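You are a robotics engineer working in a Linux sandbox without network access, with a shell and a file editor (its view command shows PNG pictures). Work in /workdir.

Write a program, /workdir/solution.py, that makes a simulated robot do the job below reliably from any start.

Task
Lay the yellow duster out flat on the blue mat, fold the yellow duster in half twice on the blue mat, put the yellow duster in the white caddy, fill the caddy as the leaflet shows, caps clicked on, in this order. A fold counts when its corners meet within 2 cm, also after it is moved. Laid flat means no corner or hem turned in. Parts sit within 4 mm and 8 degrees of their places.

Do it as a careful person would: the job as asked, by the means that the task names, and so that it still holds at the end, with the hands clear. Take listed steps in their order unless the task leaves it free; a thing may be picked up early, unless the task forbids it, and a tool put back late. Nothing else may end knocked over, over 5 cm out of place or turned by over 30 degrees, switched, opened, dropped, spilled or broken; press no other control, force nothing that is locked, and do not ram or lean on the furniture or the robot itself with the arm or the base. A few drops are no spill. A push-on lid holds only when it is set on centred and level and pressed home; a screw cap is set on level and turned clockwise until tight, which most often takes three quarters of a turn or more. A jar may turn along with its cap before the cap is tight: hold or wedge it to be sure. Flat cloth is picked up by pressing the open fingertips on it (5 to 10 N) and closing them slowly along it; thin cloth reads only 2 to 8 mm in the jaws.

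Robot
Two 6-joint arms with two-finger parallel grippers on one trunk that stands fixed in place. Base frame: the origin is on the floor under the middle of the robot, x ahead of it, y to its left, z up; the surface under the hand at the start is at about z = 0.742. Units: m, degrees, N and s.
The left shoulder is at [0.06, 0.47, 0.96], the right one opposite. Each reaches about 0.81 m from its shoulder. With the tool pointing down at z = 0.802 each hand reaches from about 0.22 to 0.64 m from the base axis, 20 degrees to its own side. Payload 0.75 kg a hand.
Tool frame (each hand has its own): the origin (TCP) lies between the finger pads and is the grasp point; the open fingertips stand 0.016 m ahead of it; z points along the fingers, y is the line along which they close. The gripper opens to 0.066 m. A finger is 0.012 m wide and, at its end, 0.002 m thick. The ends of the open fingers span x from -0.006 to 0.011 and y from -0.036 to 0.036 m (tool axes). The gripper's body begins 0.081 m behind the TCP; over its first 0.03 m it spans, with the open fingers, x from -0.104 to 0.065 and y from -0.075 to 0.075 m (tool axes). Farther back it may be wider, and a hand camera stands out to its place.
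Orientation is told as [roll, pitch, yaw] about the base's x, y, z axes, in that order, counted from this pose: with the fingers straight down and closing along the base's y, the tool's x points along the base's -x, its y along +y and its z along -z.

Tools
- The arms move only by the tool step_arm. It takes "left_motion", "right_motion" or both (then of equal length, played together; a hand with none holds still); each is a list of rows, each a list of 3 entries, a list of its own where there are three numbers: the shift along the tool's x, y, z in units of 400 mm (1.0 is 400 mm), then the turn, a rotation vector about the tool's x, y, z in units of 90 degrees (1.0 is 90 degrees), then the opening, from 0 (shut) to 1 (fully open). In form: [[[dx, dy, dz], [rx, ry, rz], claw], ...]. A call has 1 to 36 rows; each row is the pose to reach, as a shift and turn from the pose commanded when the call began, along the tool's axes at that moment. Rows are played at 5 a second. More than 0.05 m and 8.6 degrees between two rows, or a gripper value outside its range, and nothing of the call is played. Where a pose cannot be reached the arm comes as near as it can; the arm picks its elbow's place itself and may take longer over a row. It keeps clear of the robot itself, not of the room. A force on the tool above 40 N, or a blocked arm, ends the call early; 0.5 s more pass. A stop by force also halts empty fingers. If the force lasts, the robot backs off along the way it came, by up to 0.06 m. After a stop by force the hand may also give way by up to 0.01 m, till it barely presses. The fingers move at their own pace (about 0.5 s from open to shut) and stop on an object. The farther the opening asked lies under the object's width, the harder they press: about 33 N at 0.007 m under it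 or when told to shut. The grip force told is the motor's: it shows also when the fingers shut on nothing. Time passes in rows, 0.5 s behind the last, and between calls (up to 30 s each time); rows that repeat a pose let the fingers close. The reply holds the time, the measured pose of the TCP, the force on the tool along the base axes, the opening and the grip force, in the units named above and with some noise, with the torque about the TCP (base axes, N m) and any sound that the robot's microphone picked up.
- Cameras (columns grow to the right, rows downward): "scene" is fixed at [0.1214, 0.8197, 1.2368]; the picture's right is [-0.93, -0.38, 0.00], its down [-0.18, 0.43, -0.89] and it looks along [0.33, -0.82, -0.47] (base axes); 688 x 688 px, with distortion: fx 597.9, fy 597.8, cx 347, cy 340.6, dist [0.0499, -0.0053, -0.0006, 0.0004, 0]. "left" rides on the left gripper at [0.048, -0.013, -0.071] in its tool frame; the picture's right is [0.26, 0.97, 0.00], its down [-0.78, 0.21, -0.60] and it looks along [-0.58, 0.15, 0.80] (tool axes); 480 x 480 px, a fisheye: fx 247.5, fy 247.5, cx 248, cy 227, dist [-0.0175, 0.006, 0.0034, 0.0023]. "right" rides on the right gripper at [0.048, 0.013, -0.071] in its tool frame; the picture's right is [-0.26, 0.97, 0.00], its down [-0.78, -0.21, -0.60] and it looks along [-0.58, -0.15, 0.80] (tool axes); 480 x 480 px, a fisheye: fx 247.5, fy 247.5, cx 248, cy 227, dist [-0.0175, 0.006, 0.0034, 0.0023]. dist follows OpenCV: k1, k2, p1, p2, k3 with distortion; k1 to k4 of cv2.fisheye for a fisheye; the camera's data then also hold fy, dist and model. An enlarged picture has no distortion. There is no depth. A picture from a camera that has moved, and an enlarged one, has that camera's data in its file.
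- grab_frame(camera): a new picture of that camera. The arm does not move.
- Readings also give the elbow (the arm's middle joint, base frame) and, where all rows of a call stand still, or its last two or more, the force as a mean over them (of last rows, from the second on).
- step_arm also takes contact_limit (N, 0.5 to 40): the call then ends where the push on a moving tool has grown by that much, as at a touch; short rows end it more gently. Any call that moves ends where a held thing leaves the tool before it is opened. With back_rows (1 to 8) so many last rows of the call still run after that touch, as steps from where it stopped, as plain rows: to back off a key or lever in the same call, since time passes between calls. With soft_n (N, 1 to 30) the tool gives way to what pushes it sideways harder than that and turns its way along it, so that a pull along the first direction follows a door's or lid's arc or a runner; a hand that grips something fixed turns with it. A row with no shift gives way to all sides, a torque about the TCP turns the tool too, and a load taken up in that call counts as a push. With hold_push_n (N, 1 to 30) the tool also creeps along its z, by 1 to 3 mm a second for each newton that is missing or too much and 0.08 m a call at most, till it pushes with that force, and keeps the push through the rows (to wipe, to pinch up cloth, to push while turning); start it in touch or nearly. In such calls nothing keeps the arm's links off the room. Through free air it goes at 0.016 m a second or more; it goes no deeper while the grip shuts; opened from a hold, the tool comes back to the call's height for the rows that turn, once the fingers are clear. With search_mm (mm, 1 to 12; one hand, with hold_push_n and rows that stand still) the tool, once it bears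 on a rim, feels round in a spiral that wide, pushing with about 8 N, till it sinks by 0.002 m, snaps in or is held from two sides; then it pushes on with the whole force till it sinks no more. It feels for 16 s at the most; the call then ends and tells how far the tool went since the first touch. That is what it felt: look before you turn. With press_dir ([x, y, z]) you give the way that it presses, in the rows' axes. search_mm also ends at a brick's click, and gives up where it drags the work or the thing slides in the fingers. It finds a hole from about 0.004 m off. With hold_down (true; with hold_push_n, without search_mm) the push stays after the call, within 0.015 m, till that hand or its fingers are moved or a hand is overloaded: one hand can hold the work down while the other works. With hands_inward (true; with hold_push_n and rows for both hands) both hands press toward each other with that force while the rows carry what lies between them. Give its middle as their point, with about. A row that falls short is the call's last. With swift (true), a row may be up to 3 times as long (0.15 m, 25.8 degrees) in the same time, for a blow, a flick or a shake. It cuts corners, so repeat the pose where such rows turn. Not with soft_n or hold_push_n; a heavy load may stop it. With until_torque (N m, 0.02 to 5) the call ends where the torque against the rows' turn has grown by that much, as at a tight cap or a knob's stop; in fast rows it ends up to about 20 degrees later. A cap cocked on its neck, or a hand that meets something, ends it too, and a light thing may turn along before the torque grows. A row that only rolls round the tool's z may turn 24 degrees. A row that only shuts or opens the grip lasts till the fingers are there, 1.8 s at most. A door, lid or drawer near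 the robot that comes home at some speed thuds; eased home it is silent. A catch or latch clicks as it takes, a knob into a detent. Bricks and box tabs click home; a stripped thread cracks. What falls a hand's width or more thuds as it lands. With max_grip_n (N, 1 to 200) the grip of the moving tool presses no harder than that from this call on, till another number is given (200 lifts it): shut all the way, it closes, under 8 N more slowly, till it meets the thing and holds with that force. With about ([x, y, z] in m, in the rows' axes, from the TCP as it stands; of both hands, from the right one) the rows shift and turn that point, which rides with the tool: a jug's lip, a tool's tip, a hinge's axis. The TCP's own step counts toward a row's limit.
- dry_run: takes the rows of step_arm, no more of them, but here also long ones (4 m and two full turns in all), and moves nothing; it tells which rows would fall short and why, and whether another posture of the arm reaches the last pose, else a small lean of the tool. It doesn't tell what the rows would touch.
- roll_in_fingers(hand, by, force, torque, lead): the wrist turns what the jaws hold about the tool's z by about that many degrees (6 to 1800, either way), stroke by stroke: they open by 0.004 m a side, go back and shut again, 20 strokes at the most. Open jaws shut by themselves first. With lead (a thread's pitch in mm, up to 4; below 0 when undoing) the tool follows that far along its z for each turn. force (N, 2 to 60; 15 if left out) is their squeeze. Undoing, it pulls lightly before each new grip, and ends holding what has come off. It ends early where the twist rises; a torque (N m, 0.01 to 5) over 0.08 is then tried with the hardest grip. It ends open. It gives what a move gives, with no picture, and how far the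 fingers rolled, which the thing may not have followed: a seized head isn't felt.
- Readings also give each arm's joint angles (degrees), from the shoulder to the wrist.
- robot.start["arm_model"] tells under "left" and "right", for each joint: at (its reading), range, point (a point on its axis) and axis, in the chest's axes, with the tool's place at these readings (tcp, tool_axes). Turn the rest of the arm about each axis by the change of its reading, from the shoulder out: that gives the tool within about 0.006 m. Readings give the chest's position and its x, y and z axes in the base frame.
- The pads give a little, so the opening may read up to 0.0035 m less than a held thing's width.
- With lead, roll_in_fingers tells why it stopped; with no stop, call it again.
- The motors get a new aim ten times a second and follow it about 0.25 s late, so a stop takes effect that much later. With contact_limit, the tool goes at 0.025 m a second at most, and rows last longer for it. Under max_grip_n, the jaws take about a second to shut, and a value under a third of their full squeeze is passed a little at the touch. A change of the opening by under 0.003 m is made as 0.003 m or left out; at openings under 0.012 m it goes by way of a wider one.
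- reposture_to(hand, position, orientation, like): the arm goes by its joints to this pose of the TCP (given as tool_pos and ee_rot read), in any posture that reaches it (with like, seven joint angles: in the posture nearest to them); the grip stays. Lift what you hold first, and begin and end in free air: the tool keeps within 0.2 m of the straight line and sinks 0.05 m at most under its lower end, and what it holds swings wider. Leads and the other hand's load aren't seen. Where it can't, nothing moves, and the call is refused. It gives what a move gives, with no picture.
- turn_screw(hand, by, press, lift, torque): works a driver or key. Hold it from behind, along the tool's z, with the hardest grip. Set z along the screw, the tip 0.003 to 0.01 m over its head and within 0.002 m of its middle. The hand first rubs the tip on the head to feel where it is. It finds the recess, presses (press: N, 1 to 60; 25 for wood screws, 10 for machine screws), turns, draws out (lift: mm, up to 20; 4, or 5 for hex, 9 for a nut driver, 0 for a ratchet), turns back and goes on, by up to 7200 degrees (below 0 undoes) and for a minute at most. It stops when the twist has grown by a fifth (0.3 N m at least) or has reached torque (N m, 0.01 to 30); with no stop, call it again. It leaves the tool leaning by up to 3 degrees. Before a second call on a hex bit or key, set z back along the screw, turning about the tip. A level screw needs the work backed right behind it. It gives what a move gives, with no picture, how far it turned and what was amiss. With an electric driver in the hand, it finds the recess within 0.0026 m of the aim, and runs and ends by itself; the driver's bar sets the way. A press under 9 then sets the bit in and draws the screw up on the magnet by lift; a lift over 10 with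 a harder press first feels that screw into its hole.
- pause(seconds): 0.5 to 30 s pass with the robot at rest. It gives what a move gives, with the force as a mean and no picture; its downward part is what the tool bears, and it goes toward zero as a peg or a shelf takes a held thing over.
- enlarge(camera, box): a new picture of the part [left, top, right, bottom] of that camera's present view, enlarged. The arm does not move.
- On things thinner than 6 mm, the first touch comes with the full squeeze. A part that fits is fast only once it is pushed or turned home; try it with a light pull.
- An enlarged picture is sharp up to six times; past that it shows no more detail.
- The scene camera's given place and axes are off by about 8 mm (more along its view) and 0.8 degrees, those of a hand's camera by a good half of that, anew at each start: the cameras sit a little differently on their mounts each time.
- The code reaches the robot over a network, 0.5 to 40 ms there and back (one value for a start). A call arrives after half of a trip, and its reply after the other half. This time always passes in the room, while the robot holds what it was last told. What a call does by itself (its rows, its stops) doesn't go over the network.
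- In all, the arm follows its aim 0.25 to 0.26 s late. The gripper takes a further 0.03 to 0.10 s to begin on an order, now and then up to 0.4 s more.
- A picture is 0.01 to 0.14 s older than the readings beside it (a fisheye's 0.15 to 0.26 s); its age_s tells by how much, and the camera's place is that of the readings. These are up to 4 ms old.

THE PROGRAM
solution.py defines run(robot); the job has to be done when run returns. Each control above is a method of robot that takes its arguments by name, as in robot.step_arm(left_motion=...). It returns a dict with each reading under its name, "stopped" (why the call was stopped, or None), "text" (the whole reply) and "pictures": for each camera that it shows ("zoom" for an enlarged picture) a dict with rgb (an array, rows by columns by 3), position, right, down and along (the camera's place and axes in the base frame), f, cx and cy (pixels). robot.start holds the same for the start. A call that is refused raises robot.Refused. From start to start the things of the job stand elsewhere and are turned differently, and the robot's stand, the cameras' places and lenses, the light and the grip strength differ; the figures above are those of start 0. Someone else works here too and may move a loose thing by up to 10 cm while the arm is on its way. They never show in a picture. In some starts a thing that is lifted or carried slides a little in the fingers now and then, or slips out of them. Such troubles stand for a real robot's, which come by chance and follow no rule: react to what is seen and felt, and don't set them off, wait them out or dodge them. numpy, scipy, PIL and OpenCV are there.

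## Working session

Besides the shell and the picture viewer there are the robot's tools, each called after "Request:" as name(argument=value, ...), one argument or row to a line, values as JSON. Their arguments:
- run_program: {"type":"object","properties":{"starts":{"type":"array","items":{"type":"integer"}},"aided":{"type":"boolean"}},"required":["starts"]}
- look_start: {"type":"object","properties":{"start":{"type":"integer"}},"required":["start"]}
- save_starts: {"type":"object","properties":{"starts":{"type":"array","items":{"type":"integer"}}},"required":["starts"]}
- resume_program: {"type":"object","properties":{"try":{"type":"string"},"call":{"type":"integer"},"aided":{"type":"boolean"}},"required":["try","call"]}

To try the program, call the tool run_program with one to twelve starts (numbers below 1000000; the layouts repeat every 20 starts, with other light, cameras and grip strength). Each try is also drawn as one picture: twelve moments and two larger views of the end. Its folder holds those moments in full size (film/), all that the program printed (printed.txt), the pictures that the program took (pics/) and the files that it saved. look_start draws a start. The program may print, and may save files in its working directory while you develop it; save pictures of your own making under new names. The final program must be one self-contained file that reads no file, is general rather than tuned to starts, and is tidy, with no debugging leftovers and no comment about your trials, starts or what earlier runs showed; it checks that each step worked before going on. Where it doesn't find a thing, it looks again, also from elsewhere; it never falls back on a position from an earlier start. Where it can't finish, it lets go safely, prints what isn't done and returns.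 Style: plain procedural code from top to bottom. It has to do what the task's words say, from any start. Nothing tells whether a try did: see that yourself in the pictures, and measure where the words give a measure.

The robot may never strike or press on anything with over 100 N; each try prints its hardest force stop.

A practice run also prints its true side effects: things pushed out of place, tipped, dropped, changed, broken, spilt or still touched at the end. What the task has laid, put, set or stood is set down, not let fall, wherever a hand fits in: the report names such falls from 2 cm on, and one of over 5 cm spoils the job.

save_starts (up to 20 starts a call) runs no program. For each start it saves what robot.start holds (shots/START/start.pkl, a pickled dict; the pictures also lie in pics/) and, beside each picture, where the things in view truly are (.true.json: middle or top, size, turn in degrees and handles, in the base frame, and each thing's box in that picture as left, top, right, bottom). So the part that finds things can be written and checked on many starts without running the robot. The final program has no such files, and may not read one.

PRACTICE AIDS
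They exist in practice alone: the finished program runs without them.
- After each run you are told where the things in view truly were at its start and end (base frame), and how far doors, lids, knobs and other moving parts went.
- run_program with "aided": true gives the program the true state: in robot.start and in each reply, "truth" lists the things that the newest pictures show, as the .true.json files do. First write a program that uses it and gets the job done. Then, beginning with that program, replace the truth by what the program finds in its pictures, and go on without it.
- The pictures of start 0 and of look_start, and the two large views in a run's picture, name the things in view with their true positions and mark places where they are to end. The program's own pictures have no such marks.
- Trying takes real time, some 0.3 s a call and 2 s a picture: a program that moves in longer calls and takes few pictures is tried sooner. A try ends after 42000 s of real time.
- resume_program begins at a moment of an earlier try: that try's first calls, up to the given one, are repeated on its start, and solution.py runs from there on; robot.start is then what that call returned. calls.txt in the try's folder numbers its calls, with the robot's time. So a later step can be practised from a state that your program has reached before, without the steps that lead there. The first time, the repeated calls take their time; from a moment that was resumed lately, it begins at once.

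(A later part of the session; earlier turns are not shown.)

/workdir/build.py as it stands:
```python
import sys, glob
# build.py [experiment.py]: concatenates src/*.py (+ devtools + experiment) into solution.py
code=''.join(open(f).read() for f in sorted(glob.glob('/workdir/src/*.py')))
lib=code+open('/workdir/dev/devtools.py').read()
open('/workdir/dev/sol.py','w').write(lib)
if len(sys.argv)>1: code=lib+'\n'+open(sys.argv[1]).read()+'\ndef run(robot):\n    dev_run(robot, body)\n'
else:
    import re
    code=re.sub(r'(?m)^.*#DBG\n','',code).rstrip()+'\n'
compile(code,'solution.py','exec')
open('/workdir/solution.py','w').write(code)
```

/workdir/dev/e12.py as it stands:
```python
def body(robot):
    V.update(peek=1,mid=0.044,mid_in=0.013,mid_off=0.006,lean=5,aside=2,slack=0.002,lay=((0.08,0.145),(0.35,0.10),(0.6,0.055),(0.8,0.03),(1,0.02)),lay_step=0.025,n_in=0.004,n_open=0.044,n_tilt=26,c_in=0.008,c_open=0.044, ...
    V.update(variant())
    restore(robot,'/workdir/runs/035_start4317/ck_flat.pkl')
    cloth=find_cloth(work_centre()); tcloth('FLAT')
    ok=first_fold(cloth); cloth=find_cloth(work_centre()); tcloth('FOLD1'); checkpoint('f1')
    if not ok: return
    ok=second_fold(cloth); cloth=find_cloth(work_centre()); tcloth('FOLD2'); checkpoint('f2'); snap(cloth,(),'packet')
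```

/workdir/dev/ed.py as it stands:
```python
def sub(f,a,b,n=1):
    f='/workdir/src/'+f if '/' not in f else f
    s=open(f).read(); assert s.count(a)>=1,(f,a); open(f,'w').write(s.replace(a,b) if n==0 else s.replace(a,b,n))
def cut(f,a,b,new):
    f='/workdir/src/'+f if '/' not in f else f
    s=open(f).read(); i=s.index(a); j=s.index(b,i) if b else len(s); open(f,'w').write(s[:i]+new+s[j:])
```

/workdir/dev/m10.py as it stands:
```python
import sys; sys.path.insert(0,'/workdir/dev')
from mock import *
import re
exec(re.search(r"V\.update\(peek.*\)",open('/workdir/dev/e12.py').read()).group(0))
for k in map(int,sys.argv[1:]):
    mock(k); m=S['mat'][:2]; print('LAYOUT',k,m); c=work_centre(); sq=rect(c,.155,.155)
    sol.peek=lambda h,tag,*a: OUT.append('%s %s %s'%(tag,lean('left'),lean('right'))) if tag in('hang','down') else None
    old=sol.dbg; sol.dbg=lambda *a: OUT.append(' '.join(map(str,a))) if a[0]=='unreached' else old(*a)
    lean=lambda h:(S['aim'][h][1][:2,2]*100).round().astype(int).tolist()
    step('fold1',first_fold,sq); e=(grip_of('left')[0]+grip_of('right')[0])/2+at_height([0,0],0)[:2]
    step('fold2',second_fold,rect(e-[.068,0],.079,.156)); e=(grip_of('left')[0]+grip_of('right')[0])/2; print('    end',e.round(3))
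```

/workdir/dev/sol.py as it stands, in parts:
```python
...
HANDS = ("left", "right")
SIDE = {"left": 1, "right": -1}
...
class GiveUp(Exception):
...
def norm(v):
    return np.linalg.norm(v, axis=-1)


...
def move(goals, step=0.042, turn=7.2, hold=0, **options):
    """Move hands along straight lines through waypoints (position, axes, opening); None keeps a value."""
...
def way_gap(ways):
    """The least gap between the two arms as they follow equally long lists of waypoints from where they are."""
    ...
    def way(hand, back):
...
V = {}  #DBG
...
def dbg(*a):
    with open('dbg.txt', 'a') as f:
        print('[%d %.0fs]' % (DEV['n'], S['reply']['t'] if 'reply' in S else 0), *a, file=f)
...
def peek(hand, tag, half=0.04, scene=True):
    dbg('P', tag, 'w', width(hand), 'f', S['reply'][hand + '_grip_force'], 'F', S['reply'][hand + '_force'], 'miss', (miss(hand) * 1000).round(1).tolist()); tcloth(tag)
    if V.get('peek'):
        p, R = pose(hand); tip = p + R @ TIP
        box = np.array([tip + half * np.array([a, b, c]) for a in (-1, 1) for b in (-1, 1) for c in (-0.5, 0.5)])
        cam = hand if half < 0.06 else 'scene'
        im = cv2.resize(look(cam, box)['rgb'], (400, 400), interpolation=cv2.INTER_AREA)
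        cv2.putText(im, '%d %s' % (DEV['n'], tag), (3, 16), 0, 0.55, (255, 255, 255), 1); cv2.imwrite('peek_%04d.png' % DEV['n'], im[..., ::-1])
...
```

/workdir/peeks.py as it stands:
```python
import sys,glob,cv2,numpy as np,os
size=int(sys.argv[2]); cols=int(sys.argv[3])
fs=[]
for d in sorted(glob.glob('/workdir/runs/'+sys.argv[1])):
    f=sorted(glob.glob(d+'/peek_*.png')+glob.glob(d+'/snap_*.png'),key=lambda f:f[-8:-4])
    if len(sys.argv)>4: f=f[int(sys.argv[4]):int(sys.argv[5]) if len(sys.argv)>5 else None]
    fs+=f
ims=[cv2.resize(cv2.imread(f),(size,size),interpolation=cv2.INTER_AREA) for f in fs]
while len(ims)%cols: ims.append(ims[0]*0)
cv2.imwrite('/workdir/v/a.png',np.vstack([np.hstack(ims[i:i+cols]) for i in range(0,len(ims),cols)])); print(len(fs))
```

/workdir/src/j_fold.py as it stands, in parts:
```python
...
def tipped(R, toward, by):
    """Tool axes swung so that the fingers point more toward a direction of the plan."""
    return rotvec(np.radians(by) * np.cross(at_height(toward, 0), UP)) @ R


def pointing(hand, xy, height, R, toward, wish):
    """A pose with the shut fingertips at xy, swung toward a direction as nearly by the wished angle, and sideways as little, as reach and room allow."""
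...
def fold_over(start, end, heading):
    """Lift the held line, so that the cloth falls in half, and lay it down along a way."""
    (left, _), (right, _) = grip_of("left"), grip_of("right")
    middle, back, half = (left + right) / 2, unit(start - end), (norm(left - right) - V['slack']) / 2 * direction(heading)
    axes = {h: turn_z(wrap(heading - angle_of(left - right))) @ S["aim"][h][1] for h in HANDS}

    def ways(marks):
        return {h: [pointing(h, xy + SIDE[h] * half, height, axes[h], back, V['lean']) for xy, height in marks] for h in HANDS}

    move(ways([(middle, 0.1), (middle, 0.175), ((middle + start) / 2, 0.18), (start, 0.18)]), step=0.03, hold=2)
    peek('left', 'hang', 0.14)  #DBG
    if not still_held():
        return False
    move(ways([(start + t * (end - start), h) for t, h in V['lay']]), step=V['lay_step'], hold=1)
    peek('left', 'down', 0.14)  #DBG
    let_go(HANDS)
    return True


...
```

```bash
cd /workdir && PYTHONPATH=dev python3 - <<'E'
from ed import *
cut('src/j_fold.py','''    def ways(marks):
        return {h: [pointing(h, xy + SIDE[h] * half''','''    peek('left', 'hang',''','''    marks = [(middle, 0.1), (middle, 0.175), ((middle + start) / 2, 0.18), (start, 0.18)] + [(start + t * (end - start), h) for t, h in V['lay']]
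    inner = min(HANDS, key=lambda h: SIDE[h] * half[0])
    for _ in range(4):
        ways = {h: [pointing(h, xy + SIDE[h] * half, height, axes[h], back, V['lean']) for xy, height in marks] for h in HANDS}
        if way_gap(ways) > 0.012:
            break
        axes[inner] = tipped(axes[inner], -SIDE[inner] * half, 4)
    move({h: way[:4] for h, way in ways.items()}, step=0.03, hold=2)
''')
sub('src/j_fold.py',"move(ways([(start + t * (end - start), h) for t, h in V['lay']]), step=V['lay_step'], hold=1)","move({h: way[4:] for h, way in ways.items()}, step=V['lay_step'], hold=1)")
E
python3 build.py dev/e12.py && python3 dev/m10.py 0 1 2 3 4 18 | grep fold2; echo "{}" > dev/queue.txt
```

```text
  fold2 True t 17 cpu 2.1 arms 13 room 23 | [('l', 30, 0), ('r', 12, 0)] | hang [51, 10] [41, 53] | down [51, -2] [21, 9]
  fold2 True t 16 cpu 1.0 arms 16 room 64 | [('l', 18, 0), ('r', 42, 7)] | hang [31, 7] [67, 45] | down [39, -13] [67, 12]
  fold2 True t 17 cpu 2.1 arms 5 room 25 | [('l', 12, 0), ('r', 27, 0)] | hang [21, 8] [47, 55] | down [21, -1] [47, 6]
  fold2 True t 16 cpu 1.1 arms 15 room 81 | [('l', 36, 0), ('r', 15, 0)] | hang [59, 10] [42, 53] | down [59, -8] [26, 10]
  fold2 True t 17 cpu 1.5 arms 9 room 34 | [('l', 36, 0), ('r', 18, 0)] | hang [60, 9] [43, 53] | down [60, -1] [31, 10]
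  fold2 True t 17 cpu 1.5 arms 7 room 33 | [('l', 18, 0), ('r', 36, 0)] | hang [31, 7] [60, 50] | down [35, 3] [60, 4]
```

Request:
resume_program(
  try="035_start4317",
  call=84,
  aided=true,
)

```text
start 4317: the program ran to its end; ended at 174 s after 36 calls; force stops 0; side effects: none; picture: runs/039_start4317/film.png
truly, at the start (base frame, m): yellow duster middle [0.367, 0.277, 0.766], its own corners [[0.42, 0.317, 0.741], [0.464, 0.243, 0.741], [0.327, 0.285, 0.802], [0.314, 0.368, 0.741]], 20% lying open; blue mat top [0.516, -0.04, 0.742], turned -90.0 degrees; white caddy top [0.469, -0.375, 0.745], turned -90.0 degrees; screen mist bottle middle [0.608, 0.233, 0.79], turned -59.0 degrees; swab tube middle [0.736, 0.234, 0.781], turned -174.0 degrees; lens brush middle [0.691, 0.312, 0.783], turned 100.0 degrees; air blower middle [0.528, 0.382, 0.797], turned 180.0 degrees; bottle cap middle [0.498, 0.298, 0.755], turned -40.0 degrees; tube cap middle [0.668, 0.263, 0.747], turned 102.0 degrees
truly, at the end (base frame, m): yellow duster middle [0.403, -0.035, 0.748], its own corners [[0.322, 0.033, 0.755], [0.326, 0.043, 0.75], [0.328, 0.038, 0.743], [0.359, 0.051, 0.744]], 26% lying open; blue mat top [0.516, -0.04, 0.742], turned -90.0 degrees; white caddy top [0.469, -0.375, 0.745], turned -90.0 degrees; screen mist bottle middle [0.608, 0.233, 0.79], turned -59.0 degrees; swab tube middle [0.736, 0.234, 0.781], turned -174.0 degrees; lens brush middle [0.691, 0.312, 0.783], turned 100.0 degrees; air blower middle [0.528, 0.382, 0.797], turned 180.0 degrees; bottle cap middle [0.498, 0.298, 0.755], turned -40.0 degrees; tube cap middle [0.668, 0.263, 0.747], turned 102.0 degrees
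```

```bash
cd /workdir; cut -c1-190 runs/039_*/dbg.txt; python3 peeks.py '039_*' 400 5
```

```text
[0 0s] VARIANT {}
[87 124s] T FLAT 0.95 [305, 314, 314, 303, 428, 446] [[326, 94, 14], [631, 102, 3], [625, -212, 1], [311, -208, 1]]
[91 134s] nip ('l', 18, -92, 0.0024, 19.9, [-4.0, 1.0, -7.0]) ('r', 18, 88, 0.0024, 19.5, [-3.0, -3.0, -6.0])
[92 135s] T pinched 0.87 [273, 315, 258, 317, 414, 412] [[336, 102, 7], [609, 96, 4], [597, -219, 1], [339, -215, 1]]
[93 139s] P hang w 0.0022 f 19.0 F [4.4, -5.7, -0.2] miss [-1.5, 0.9, 0.8]
[93 139s] T hang 0.11 [9, 308, 24, 315, 304, 318] [[241, 86, 33], [248, 90, 38], [237, -218, 44], [244, -227, 65]]
[95 142s] P down w 0.0022 f 19.3 F [-7.6, 4.1, 1.7] miss [1.3, -0.2, 0.4]
[95 142s] T down 0.49 [14, 317, 22, 317, 307, 326] [[320, 91, 12], [329, 101, 7], [316, -216, 4], [336, -225, 1]]
[101 148s] T FOLD1 0.51 [14, 316, 22, 317, 306, 326] [[321, 91, 12], [329, 101, 7], [316, -215, 4], [335, -225, 1]]
[101 148s] CHECKPOINT f1 101
[103 152s] hem [ 0.3163 -0.0587] [ 0.3173 -0.0587] [ 0.4751 -0.0614]
[103 152s] P hover w 0.0434 f 0.1 F [-3.4, 9.4, 1.9] miss [-0.9, 2.0, 3.6]
[103 152s] T hover 0.51 [14, 316, 22, 317, 306, 326] [[321, 91, 12], [329, 101, 7], [316, -215, 4], [335, -225, 1]]
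[108 159s] nip ('l', 36, -1, 0.0024, 19.9, [-3.0, 4.0, -8.0]) ('r', 18, -1, 0.0083, 17.6, [-3.0, 1.0, -7.0])
[110 162s] P lifted w 0.0022 f 20.3 F [1.4, -2.2, -3.4] miss [-0.1, -4.4, 4.3]
[110 162s] T lifted 0.43 [14, 262, 22, 256, 247, 270] [[323, 66, 11], [325, 80, 9], [308, -181, 6], [327, -190, 1]]
[112 166s] P hang w 0.0022 f 20.0 F [2.3, -5.5, -0.1] miss [0.2, -0.3, -1.7]
[112 166s] T hang 0.08 [12, 24, 38, 50, 30, 41] [[325, 146, 49], [326, 143, 37], [326, 119, 36], [358, 127, 17]]
[114 169s] P down w 0.0022 f 19.6 F [-2.9, 12.8, 2.1] miss [-0.8, -2.8, 3.0]
[114 169s] T down 0.25 [12, 8, 33, 41, 14, 34] [[319, 35, 14], [322, 44, 7], [324, 39, 1], [354, 52, 1]]
[120 174s] T FOLD2 0.26 [12, 9, 34, 43, 14, 34] [[318, 34, 13], [322, 44, 8], [324, 39, 1], [355, 52, 2]]
[120 174s] CHECKPOINT f2 120
[120 174s] wall 335
9
```

View /workdir/v/a.png

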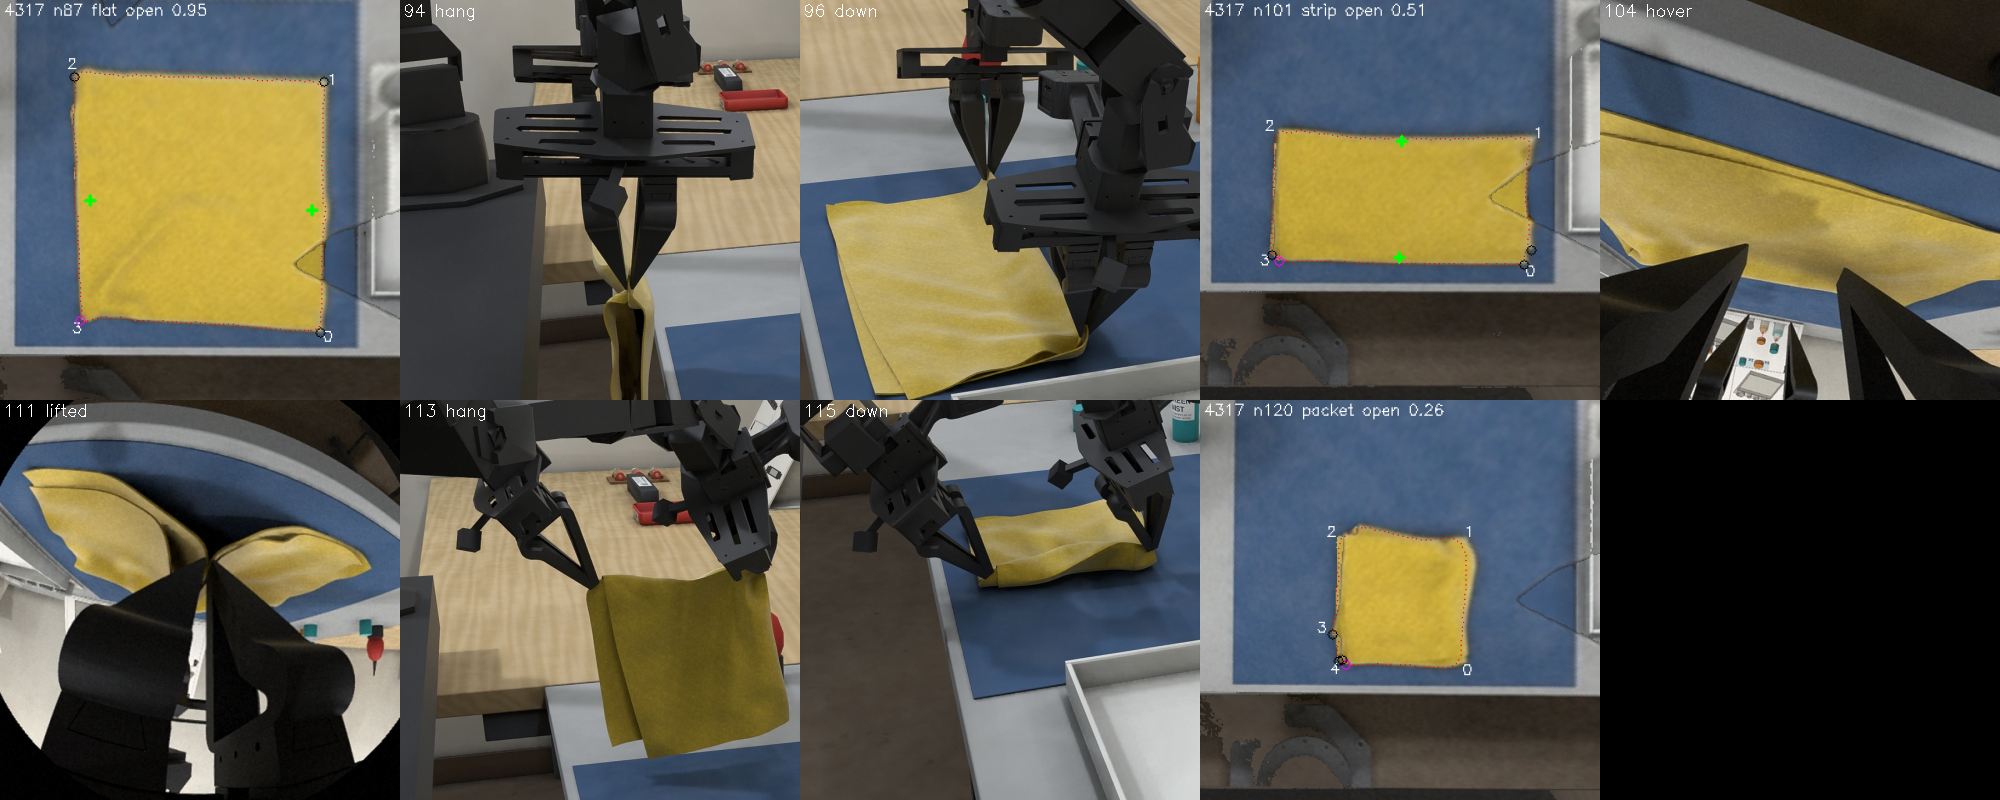

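```bash
cd /workdir && cat > dev/an21.py <<'E'
import sys,glob,re,numpy as np
for d in sorted(glob.glob('/workdir/runs/'+sys.argv[1])):
    L=open(d+'/dbg.txt').read().split('\n'); rec={}
    for i,l in enumerate(L):
        m=re.search(r'T (FLAT|pinched|hang|down|FOLD1) .*(\[\[.*\]\])',l)
        if m and m.group(1) not in rec: rec[m.group(1)]=np.array(eval(m.group(2)),float)
        if m and m.group(1)=='pinched' and 'nip' not in rec: rec['nip']=L[i-1]
    if 'down' not in rec: continue
    F=rec['FLAT']; o=np.argsort(F[:,0]); near=sorted(o[:2],key=lambda i:-F[i,1]); far=sorted(o[2:],key=lambda i:-F[i,1])
    s=d[-4:]
    for n,f in zip(near,far):
        P,H,D=rec['pinched'],rec['hang'],rec['down']
        s+=' | len %3d z %2d %2d take %3d %3d hang far-longer %3d splay %3d down %3d'%(np.linalg.norm(F[n]-F[f]),F[n,2],F[f,2],P[n,0]-F[n,0],F[f,0]-P[f,0],H[n,2]-H[f,2],np.linalg.norm((H[n]-H[f])[:2]),np.linalg.norm(D[n]-D[f]))
    print(s,re.findall(r"\('[lr]', (\d+), -?\d+, ([\d.]+)",rec['nip']))
E
python3 dev/an21.py '03[569]_*'; python3 dev/an21.py '03[0-2]_*'
```

```text
4087 | len 305 z 12  6 take  13  16 hang far-longer   3 splay  38 down  17 | len 315 z  1  1 take  14  20 hang far-longer -11 splay  30 down   5 [('18', '0.002'), ('18', '0.0023')]
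4108 | len 303 z 15  1 take  11  18 hang far-longer   1 splay  26 down  15 | len 316 z  1  1 take  24  25 hang far-longer -13 splay   8 down   3 [('18', '0.0022')]
4122 | len 308 z 15  7 take  15  18 hang far-longer  -2 splay  32 down  10 | len 315 z  1  4 take  27  22 hang far-longer   1 splay   4 down  16 [('18', '0.0028')]
4144 | len 298 z  1  8 take   3  21 hang far-longer  -3 splay  37 down  21 | len 316 z  3  7 take  30  21 hang far-longer -26 splay  22 down  17 [('12', '0.0022'), ('18', '0.0055')]
4161 | len 304 z  9 14 take  15  13 hang far-longer  -9 splay  13 down  15 | len 308 z  1  1 take  12  20 hang far-longer   0 splay  13 down   7 [('18', '0.0024'), ('15', '0.0024')]
4183 | len 302 z 12  1 take   9  19 hang far-longer   2 splay  25 down  19 | len 298 z  3  1 take  27   7 hang far-longer -15 splay  10 down   4 [('12', '0.0023')]
4206 | len 307 z  9 10 take  15  17 hang far-longer  -6 splay  26 down  17 | len 307 z  3  1 take  15  14 hang far-longer  -6 splay  19 down   5 [('18', '0.0023'), ('18', '0.0022')]
4240 | len 309 z  4  1 take  10  21 hang far-longer   6 splay  42 down  19 | len 316 z  1  1 take  15  24 hang far-longer  -7 splay  10 down   5 [('18', '0.0023'), ('18', '0.0027')]
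4285 | len 316 z  1  2 take  17  21 hang far-longer  -8 splay  36 down   3 | len 305 z 11 14 take  17  15 hang far-longer  -1 splay  25 down  16 [('18', '0.0025'), ('18', '0.0019')]
4317 | len 305 z 14  3 take  18  16 hang far-longer  -3 splay  13 down  11 | len 314 z  1  1 take  13  27 hang far-longer -15 splay   5 down   5 [('18', '0.0099'), ('18', '0.0066')]
4317 | len 305 z 14  3 take  16  20 hang far-longer   1 splay  63 down  12 | len 314 z  1  1 take  20  17 hang far-longer   2 splay   6 down   5 [('18', '0.0022'), ('18', '0.0024')]
4317 | len 305 z 14  3 take  10  22 hang far-longer  -5 splay   8 down  14 | len 314 z  1  1 take  28  28 hang far-longer  21 splay  11 down  22 [('18', '0.0024'), ('18', '0.0024')]
```

```bash
cd /workdir && ls && wc -l src/*.py && cat build.py && ls dev | head -100
```

```text
build.py
dev
mont.py
peeks.py
pics
runs
shots
snaps.py
solution.py
src
start0
v
    30 src/a_head.py
   162 src/b_kin.py
   201 src/c_motion.py
   143 src/d_camera.py
   149 src/e_calib.py
   101 src/f_clear.py
   151 src/g_clothsee.py
   253 src/h_clothdo.py
   161 src/i_unfold.py
   172 src/j_fold.py
   278 src/k_partsee.py
   481 src/l_partdo.py
  2282 total
import sys, glob
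# build.py [experiment.py]: concatenates src/*.py (+ devtools + experiment) into solution.py
code=''.join(open(f).read() for f in sorted(glob.glob('/workdir/src/*.py')))
lib=code+open('/workdir/dev/devtools.py').read()
open('/workdir/dev/sol.py','w').write(lib)
if len(sys.argv)>1: code=lib+'\n'+open(sys.argv[1]).read()+'\ndef run(robot):\n    dev_run(robot, body)\n'
else:
    import re
    code=re.sub(r'(?m)^.*#DBG\n','',code).rstrip()+'\n'
compile(code,'solution.py','exec')
open('/workdir/solution.py','w').write(code)
__pycache__
an1.py
an10.py
an11.py
an12.py
an13.py
an14.py
an15.py
an16.py
an17.py
an2.py
an20.py
an21.py
an3.py
an4.py
an5.py
an6.py
an7.py
an8.py
an9.py
c1.py
c2.py
cal1.pkl
cam0.py
d.sh
devtools.py
e10.py
e11.py
e12.py
e13.py
e2.py
e3.py
e4.py
e5.py
e6.py
e7.py
e8.py
e9.py
ed.py
kin0.py
lib0.py
m1.py
m10.py
m11.py
m2.py
m3.py
m4.py
m5.py
m6.py
m7.py
m8.py
m9.py
mock.py
old_classical.txt
old_pushback.txt
old_shovel.txt
old_tent.txt
old_twist.txt
p1.py
p2.py
p3.py
p4.py
p5.py
p6.py
p7.py
p8.py
pm.py
queue.txt
servo.npy
sol.py
src_026
src_028
src_032
src_034
src_035
src_035b
src_036a
src_038
t1.py
t2.py
t3.py
t4.py
t5.py
t6.py
t7.py
t8.py
t9.py
```

```bash
cd /workdir && cat src/a_head.py src/b_kin.py src/c_motion.py
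```

```text
"""Lay out and fold the duster, put it in the caddy, then stand the cleaning kit in the caddy's wells.

Lengths are in metres and angles in degrees unless a name says otherwise. All poses are true poses in
the base frame: the motion layer makes up for joint offsets, sag and friction.
"""
import cv2
import numpy as np
from scipy import ndimage
from scipy.optimize import least_squares
from scipy.spatial.transform import Rotation

HANDS = ("left", "right")
SIDE = {"left": 1, "right": -1}
OTHER = {"left": "right", "right": "left"}
UP = np.array([0.0, 0.0, 1.0])

MAT_Z = 0.742
TABLE_Z = 0.740
MAT_HALF = np.array([0.2193, 0.2143])

JAW = 0.066
TIP = np.array([0.0025, 0.0, 0.016])     # middle of the fingertips, tool frame

S = {}                                   # everything that is learnt while the program runs


class GiveUp(Exception):
    """A step cannot be finished."""


# ---------------------------------------------------------------- geometry and kinematics

DOWN = np.diag([-1.0, 1.0, -1.0])
FLANGE = np.array([[0.0, 0.0, 1.0], [0.0, 1.0, 0.0], [-1.0, 0.0, 0.0]])
SOFTNESS = np.radians([0, 0.15, 0.165, 0, 0.5, 0])      # how far the joints that bear weight give to a newton metre
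ARM_SPAN = 0.592                         # farthest shoulder-to-wrist distance that is used


def rotvec(v):
    return cv2.Rodrigues(np.asarray(v, float))[0]


def rotlog(R):
    return Rotation.from_matrix(R).as_rotvec()


def turn_z(deg):
    return rotvec([0, 0, np.radians(deg)])


def unit(v):
    v = np.asarray(v, float)
    return v / (np.linalg.norm(v, axis=-1, keepdims=True) + 1e-12)


def norm(v):
    return np.linalg.norm(v, axis=-1)


def wrap(deg, period=360):
    return (deg + period / 2) % period - period / 2


def angle_of(v):
    return np.degrees(np.arctan2(v[1], v[0]))


def direction(deg):
    return np.array([np.cos(np.radians(deg)), np.sin(np.radians(deg))])


def at_height(xy, z):
    return np.array([xy[0], xy[1], z])


def facing(heading, tilt=0.0, twist=0.0):
    """Tool axes with the fingers leaning by tilt toward heading; without twist they close level, across it."""
    return turn_z(heading) @ rotvec([0, -np.radians(tilt), 0]) @ turn_z(twist) @ DOWN


def bearing(hand, p):
    return angle_of(np.asarray(p)[:2] - S["shoulder"][hand][:2])


def forward(hand, q):
    """TCP, tool axes and the joints' axes and points for six joint angles (radians)."""
    s = -SIDE[hand]
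    shoulder = S["shoulder"][hand]
    R1 = rotvec([0, 0, s * q[0]])
    R2 = R1 @ rotvec([0, q[1], 0])
    R3 = R2 @ rotvec([0, q[2] - np.pi / 2, 0])
    R5 = R3 @ rotvec([s * q[3], 0, 0]) @ rotvec([0, q[4], 0])
    elbow = shoulder + R2 @ [0.06, 0, 0.3]
    wrist = elbow + 0.3 * R3[:, 0]
    R = R5 @ rotvec([s * q[5], 0, 0]) @ FLANGE
    return wrist + 0.2 * R[:, 2], R, (R1[:, 1], R5[:, 1], elbow, wrist)


def inverse(hand, p, R, near=None):
    """Joint angles (radians) for a tool pose, in the wrist posture nearest to near."""
    s = -SIDE[hand]
    w = p - 0.2 * R[:, 2] - S["shoulder"][hand]
    yaw, out, d = np.arctan2(w[1], w[0]), np.hypot(w[0], w[1]), norm(w)
    upper, lower, crank = np.hypot(0.06, 0.3), 0.3, np.arctan2(0.06, 0.3)
    at_shoulder = np.arccos(np.clip((upper ** 2 + d ** 2 - lower ** 2) / (2 * upper * d), -1, 1))
    at_elbow = np.arccos(np.clip((upper ** 2 + lower ** 2 - d ** 2) / (2 * upper * lower), -1, 1))
    q2, q3 = np.arctan2(out, w[2]) - at_shoulder - crank, np.pi - at_elbow + crank
    M = (rotvec([0, 0, yaw]) @ rotvec([0, q2 + q3 - np.pi / 2, 0])).T @ R @ FLANGE.T
    roll, pitch = np.arctan2(M[1, 0], -M[2, 0]), np.arccos(np.clip(M[0, 0], -1, 1))
    twist = np.arctan2(M[0, 1], M[0, 2])
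    both = wrap(np.array([[s * yaw, q2, q3, s * roll, pitch, s * twist],
                          [s * yaw, q2, q3, s * roll + np.pi, -pitch, s * twist + np.pi]]), 2 * np.pi)
    return both[np.argmin(np.abs(both[:, 3] - (0 if near is None else near[3])))]


def reachable(hand, p, R, margin=0.0):
    d = norm(p - 0.2 * R[:, 2] - S["shoulder"][hand])
    q = np.degrees(inverse(hand, p, R))
    return (0.16 < d < ARM_SPAN - margin and q[1] - np.degrees(S["offset"][hand][1]) < 69 - 200 * margin
            and 8 < q[4] < 120 and abs(q[5]) < 165 and abs(q[3]) < 80)


def least_tilt(hand, points, heading, most=45, margin=0.012, least=0):
    """The smallest lean toward heading with which the hand reaches all the points, or None."""
    for tilt in np.arange(least, most + 0.1, 2.5):
        if all(reachable(hand, p, facing(heading, tilt), margin) for p in points):
            return tilt
    return None


def pressed(hand, goal, force):
    """The pose to aim at so that the soft arm bears straight down on goal with a force."""
    q = inverse(hand, *goal[:2])
    p, _, (hinge, wrist_hinge, elbow, wrist) = forward(hand, q)
    for joint, axis, point in ((1, hinge, S["shoulder"][hand]), (2, hinge, elbow), (4, wrist_hinge, wrist)):
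        q[joint] -= force * SOFTNESS[joint] * np.cross(axis, p - point)[2]
    return (*forward(hand, q)[:2], goal[2])


def sag(hand, q):
    """How far gravity pulls each joint off its command (radians)."""
    p, R, (hinge, wrist_hinge, elbow, wrist) = forward(hand, q)
    shoulder = S["shoulder"][hand]
    loads = [(7.8, (shoulder + elbow) / 2), (6.9, (elbow + wrist) / 2), (8.8, wrist + 0.07 * R[:, 2] - 0.01 * R[:, 0])]

    def torque(axis, point, first):
        return sum(w * (axis[1] * (c - point)[0] - axis[0] * (c - point)[1]) for w, c in loads[first:])

    return SOFTNESS * [0, torque(hinge, shoulder, 0), torque(hinge, elbow, 1), 0, torque(wrist_hinge, wrist, 2), 0]


def hand_balls(p, R, opening):
    """Balls (x, y, z, radius) that fill out a hand."""
    half = opening / 2
    local = np.array([[0.002, half + 0.003, 0.008, 0.009], [0.002, half + 0.009, -0.012, 0.014], [0.0, half + 0.016, -0.036, 0.021],
                      [0.0, half + 0.018, -0.064, 0.024], [0.0, 0.05, -0.10, 0.032]])
    local = np.vstack([local, local * [1, -1, 1, 1],
                       [[0.05, 0, -0.082, 0.026], [0, 0, -0.105, 0.04], [0, 0, -0.15, 0.04], [0, 0, -0.2, 0.04],
                        [-0.05, 0, -0.135, 0.025], [-0.088, 0, -0.122, 0.036]]])
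    return np.c_[p + local[:, :3] @ R.T, local[:, 3]]


def finger_points(p, R, opening):
    """Points along the edges of the slim ends of the two fingers."""
    tip = np.array([[0.008, 0, 0.016], [0.008, 0.003, 0.016], [-0.004, 0, 0.016], [-0.004, 0.003, 0.016]])
    knee = np.array([[0.012, 0, -0.014], [0.012, 0.023, -0.014], [-0.015, 0, -0.014], [-0.015, 0.012, -0.014]])
    finger = np.linspace(tip, knee, 6).reshape(-1, 3) + [0, opening / 2, 0]
    return p + np.vstack([finger, finger * [1, -1, 1]]) @ R.T


def fine_balls(p, R, opening):
    """Like hand_balls, with the ends of the fingers traced closely."""
    points, balls = finger_points(p, R, opening), hand_balls(p, R, opening)
    return np.vstack([np.c_[points, np.zeros(len(points))], balls[balls[:, 3] > 0.02]])


def arm_balls(hand, p, R, opening):
    elbow, wrist = forward(hand, inverse(hand, p, R))[2][2:]
    return np.vstack([hand_balls(p, R, opening), np.c_[np.linspace(elbow, wrist, 7), np.full(7, 0.04)]])


def gap(balls, others):
    """The least distance between two sets of balls."""
    if not len(others):
        return 1.0
    return (norm(balls[:, None, :3] - others[None, :, :3]) - balls[:, None, 3] - others[None, :, 3]).min()


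def arms_gap(left, right):
    return gap(arm_balls("left", *left), arm_balls("right", *right))


# ---------------------------------------------------------------- motion

FRICTION = np.radians([0.28, 0.27, 0.48, 0.14, 0.14, 0.34])     # how far a moving joint trails its command, without load


def begin(robot):
    start = robot.start
    chest = np.array(start["chest position"])
    S.clear()
    S.update(robot=robot, shoulder={}, offset={}, mount={}, mount_read={}, command={}, aim={}, lead={},
             joints={}, lens=start["pictures"], gain={}, scene_fix=np.zeros(6), parts={}, tables={}, adrift=set(), clicks=0)
    S.update({"last seen": {}, "stowed": set(), "side shift": np.zeros(3)})
    for hand in HANDS:
        S["shoulder"][hand] = np.round(chest, 2) + [0.06, 0.47 * SIDE[hand], 0]
        S["offset"][hand] = np.zeros(6)
        S["lead"][hand] = np.zeros(6)
    take_readings(start)
    for hand in HANDS:
        p, R = read_pose(hand)
        picture = start["pictures"][hand]
        S["mount_read"][hand] = (R.T @ (picture["position"] - p), R.T @ camera_axes(picture))
        S["mount"][hand] = np.zeros(6)
        S["aim"][hand] = (p, R, min(start[hand + "_grip_width"], JAW))
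        lose_track(hand)


def read_pose(hand):
    reply = S["reply"]
    R = Rotation.from_euler("xyz", reply[hand + "_ee_rot"], degrees=True).as_matrix() @ DOWN
    return np.array(reply[hand + "_tool_pos"]), R


def take_readings(reply):
    S["reply"] = reply
    S["clicks"] += any(sound in str(reply.get("heard")) for sound in ("click", "snap"))
    for hand in HANDS:
        told = np.radians(np.delete(reply[hand + "_joint angles"], 2))
        S["joints"][hand] = inverse(hand, *read_pose(hand), told)


def pose(hand):
    """Where the TCP truly is, and its axes."""
    return forward(hand, S["joints"][hand] + S["offset"][hand])[:2]


def width(hand):
    return S["reply"][hand + "_grip_width"]


def tcp_for(tips, R):
    """The TCP that puts the middle of the fingertips at tips."""
    return np.asarray(tips, float) - R @ TIP


def friction(hand, q):
    return FRICTION + [0, 0.5, 0, 0, 0, 0] * np.abs(sag(hand, q))


def command_for(hand, q):
    """The pose to command so that the motors come to the angles q."""
    return forward(hand, q - sag(hand, q) + friction(hand, q) * S["lead"][hand])[:2]


def lose_track(hand, opening=None):
    """After a move that the robot ended or steered by itself, go on from where the hand is."""
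    S["aim"][hand] = (*pose(hand), S["aim"][hand][2] if opening is None else opening)
    S["lead"][hand] = np.zeros(6)
    S["command"][hand] = command_for(hand, S["joints"][hand])
    S["adrift"].add(hand)


def find_track(hand):
    """In free air, command a pose outright, so that the commanded pose is known again and the wrist is not flipped."""
    q = inverse(hand, *read_pose(hand))
    p, R = command_for(hand, q)
    try:
        reply = S["robot"].reposture_to(hand=hand, position=p.tolist(), like=np.insert(np.degrees(q), 2, 0).tolist(),
                                        orientation=Rotation.from_matrix(R @ DOWN).as_euler("xyz", degrees=True).tolist())
    except S["robot"].Refused:
        return
    take_readings(reply)
    S["command"][hand] = (p, R)
    S["adrift"].discard(hand)


def send(rows, **options):
    """Play commanded poses (position, axes, opening), as many for each hand. Returns why it stopped, or None."""
    count = len(next(iter(rows.values())))
    size = int(np.ceil(count / np.ceil(count / 36)))
    for first in range(0, count, size):
        motions = {}
        for hand, poses in rows.items():
            p0, R0 = S["command"][hand]
            motions[hand + "_motion"] = [
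                [(R0.T @ (p - p0) / 0.4).tolist(), (rotlog(R0.T @ R) / (np.pi / 2)).tolist(),
                 float(np.clip(opening / JAW, 0, 1))] for p, R, opening in poses[first:first + size]]
        reply = S["robot"].step_arm(**motions, **options)
        take_readings(reply)
        stopped = reply["stopped"] or ("out of reach" if "out of reach" in reply["text"] else None)
        for hand, poses in rows.items():
            S["command"][hand] = poses[first:first + size][-1][:2]
            if stopped or "hold_push_n" in options:
                lose_track(hand, poses[first:first + size][-1][2])
        if stopped:
            return stopped
    return None


def follow(paths, hold=0, **options):
    """Move through true poses, one a row, and then rest for hold rows."""
    rows = {}
    for hand, path in paths.items():
        before = inverse(hand, *S["aim"][hand][:2], S["joints"][hand])
        rows[hand] = []
        for p, R, opening in path:
            q = inverse(hand, p, R, before)
            lead = S["lead"][hand]
            extra = (lead - np.clip(lead, -1, 1)) * np.exp(-np.abs(q - before).max() / np.radians(12))
            S["lead"][hand] = np.clip(lead + (q - before) / np.radians(0.12), np.minimum(extra, 0) - 1, np.maximum(extra, 0) + 1)
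            rows[hand].append((*command_for(hand, q - S["offset"][hand]), opening))
            before = q
        S["aim"][hand] = path[-1]
    rows = split_long_rows(rows, 3 if options.get("swift") else 1)
    return send({hand: r + [r[-1]] * hold for hand, r in rows.items()}, **options)


def blend(a, b, t):
    return a[0] + (b[0] - a[0]) * t, a[1] @ rotvec(rotlog(a[1].T @ b[1]) * t), a[2] + (b[2] - a[2]) * t


def stride(a, b, step, turn):
    return max(norm(b[0] - a[0]) / step, np.degrees(norm(rotlog(a[1].T @ b[1]))) / turn)


def split_long_rows(rows, scale):
    last = {hand: (*S["command"][hand], r[0][2]) for hand, r in rows.items()}
    out = {hand: [] for hand in rows}
    for i in range(len(next(iter(rows.values())))):
        parts = int(max(stride(last[h], rows[h][i], 0.0495 * scale, 8.5 * scale) for h in rows)) + 1
        for hand in rows:
            out[hand] += [blend(last[hand], rows[hand][i], k / parts) for k in range(1, parts + 1)]
            last[hand] = rows[hand][i]
    return out


def move(goals, step=0.042, turn=7.2, hold=0, **options):
    """Move hands along straight lines through waypoints (position, axes, opening); None keeps a value."""
    ways = {}
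    for hand, points in goals.items():
        ways[hand] = [S["aim"][hand]]
        for point in points if isinstance(points, list) else [points]:
            point = tuple(point) + (None,) * (3 - len(point))
            ways[hand].append(tuple(old if new is None else new for old, new in zip(ways[hand][-1], point)))
    legs = max(len(way) for way in ways.values()) - 1
    for way in ways.values():
        way += [way[-1]] * (legs + 1 - len(way))
    lengths = [max(max(stride(w[i], w[i + 1], step, turn), abs(w[i + 1][2] - w[i][2]) / 0.03, 1e-3)
                   for w in ways.values()) for i in range(legs)]
    ends = np.cumsum([0] + lengths)
    count = int(np.ceil(ends[-1] + (1.0 if ends[-1] > 1 else 0)))
    pace = np.minimum(1, np.minimum(np.arange(count) + 0.7, (count - np.arange(count) - 0.5) / 1.3))
    marks = np.interp(np.cumsum(pace) / pace.sum() * ends[-1], ends, np.arange(legs + 1))
    paths = {hand: [blend(way[min(int(m), legs - 1)], way[min(int(m), legs - 1) + 1], m - min(int(m), legs - 1))
                    for m in marks] for hand, way in ways.items()}
    return follow(paths, hold, **options)


def set_jaws(openings, rows=1, hold=0, **options):
    """Open or shut the fingers over so many rows while the arms hold their commands."""
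    poses = {}
    for hand, opening in openings.items():
        p, R, before = S["aim"][hand]
        poses[hand] = [(*S["command"][hand], o) for o in list(np.linspace(before, opening, rows + 1)[1:]) + [opening] * hold]
        S["aim"][hand] = (p, R, opening)
    return send(poses, **options)


def miss(hand):
    """From where the TCP is to where it should be."""
    return S["aim"][hand][0] - pose(hand)[0]


def settle(hands, tolerance=0.001, tries=3, slack=0.0):
    """Take out what sag and friction have left of the error, in free air. The height may stay off by slack."""
    for _ in range(tries):
        rows = {}
        for hand in hands:
            p, R, opening = S["aim"][hand]
            p = p - np.clip(miss(hand)[2], -slack, slack) * UP
            if norm(p - pose(hand)[0]) < tolerance and norm(rotlog(R.T @ pose(hand)[1])) < np.radians(1):
                continue
            now = S["joints"][hand]
            q = inverse(hand, p, R, now) - S["offset"][hand]
            lead = (inverse(hand, *S["command"][hand], now) + sag(hand, now) - now) / friction(hand, now)
            way = np.sign(q - now) * (np.abs(q - now) > np.radians(0.07))
            S["lead"][hand] = np.where(way == 0, 0.8 * lead, way * np.clip(way * lead, 0.85, 3))
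            rows[hand] = [(*command_for(hand, q), opening)]
        if not rows:
            return
        send(split_long_rows(rows, 1))
```

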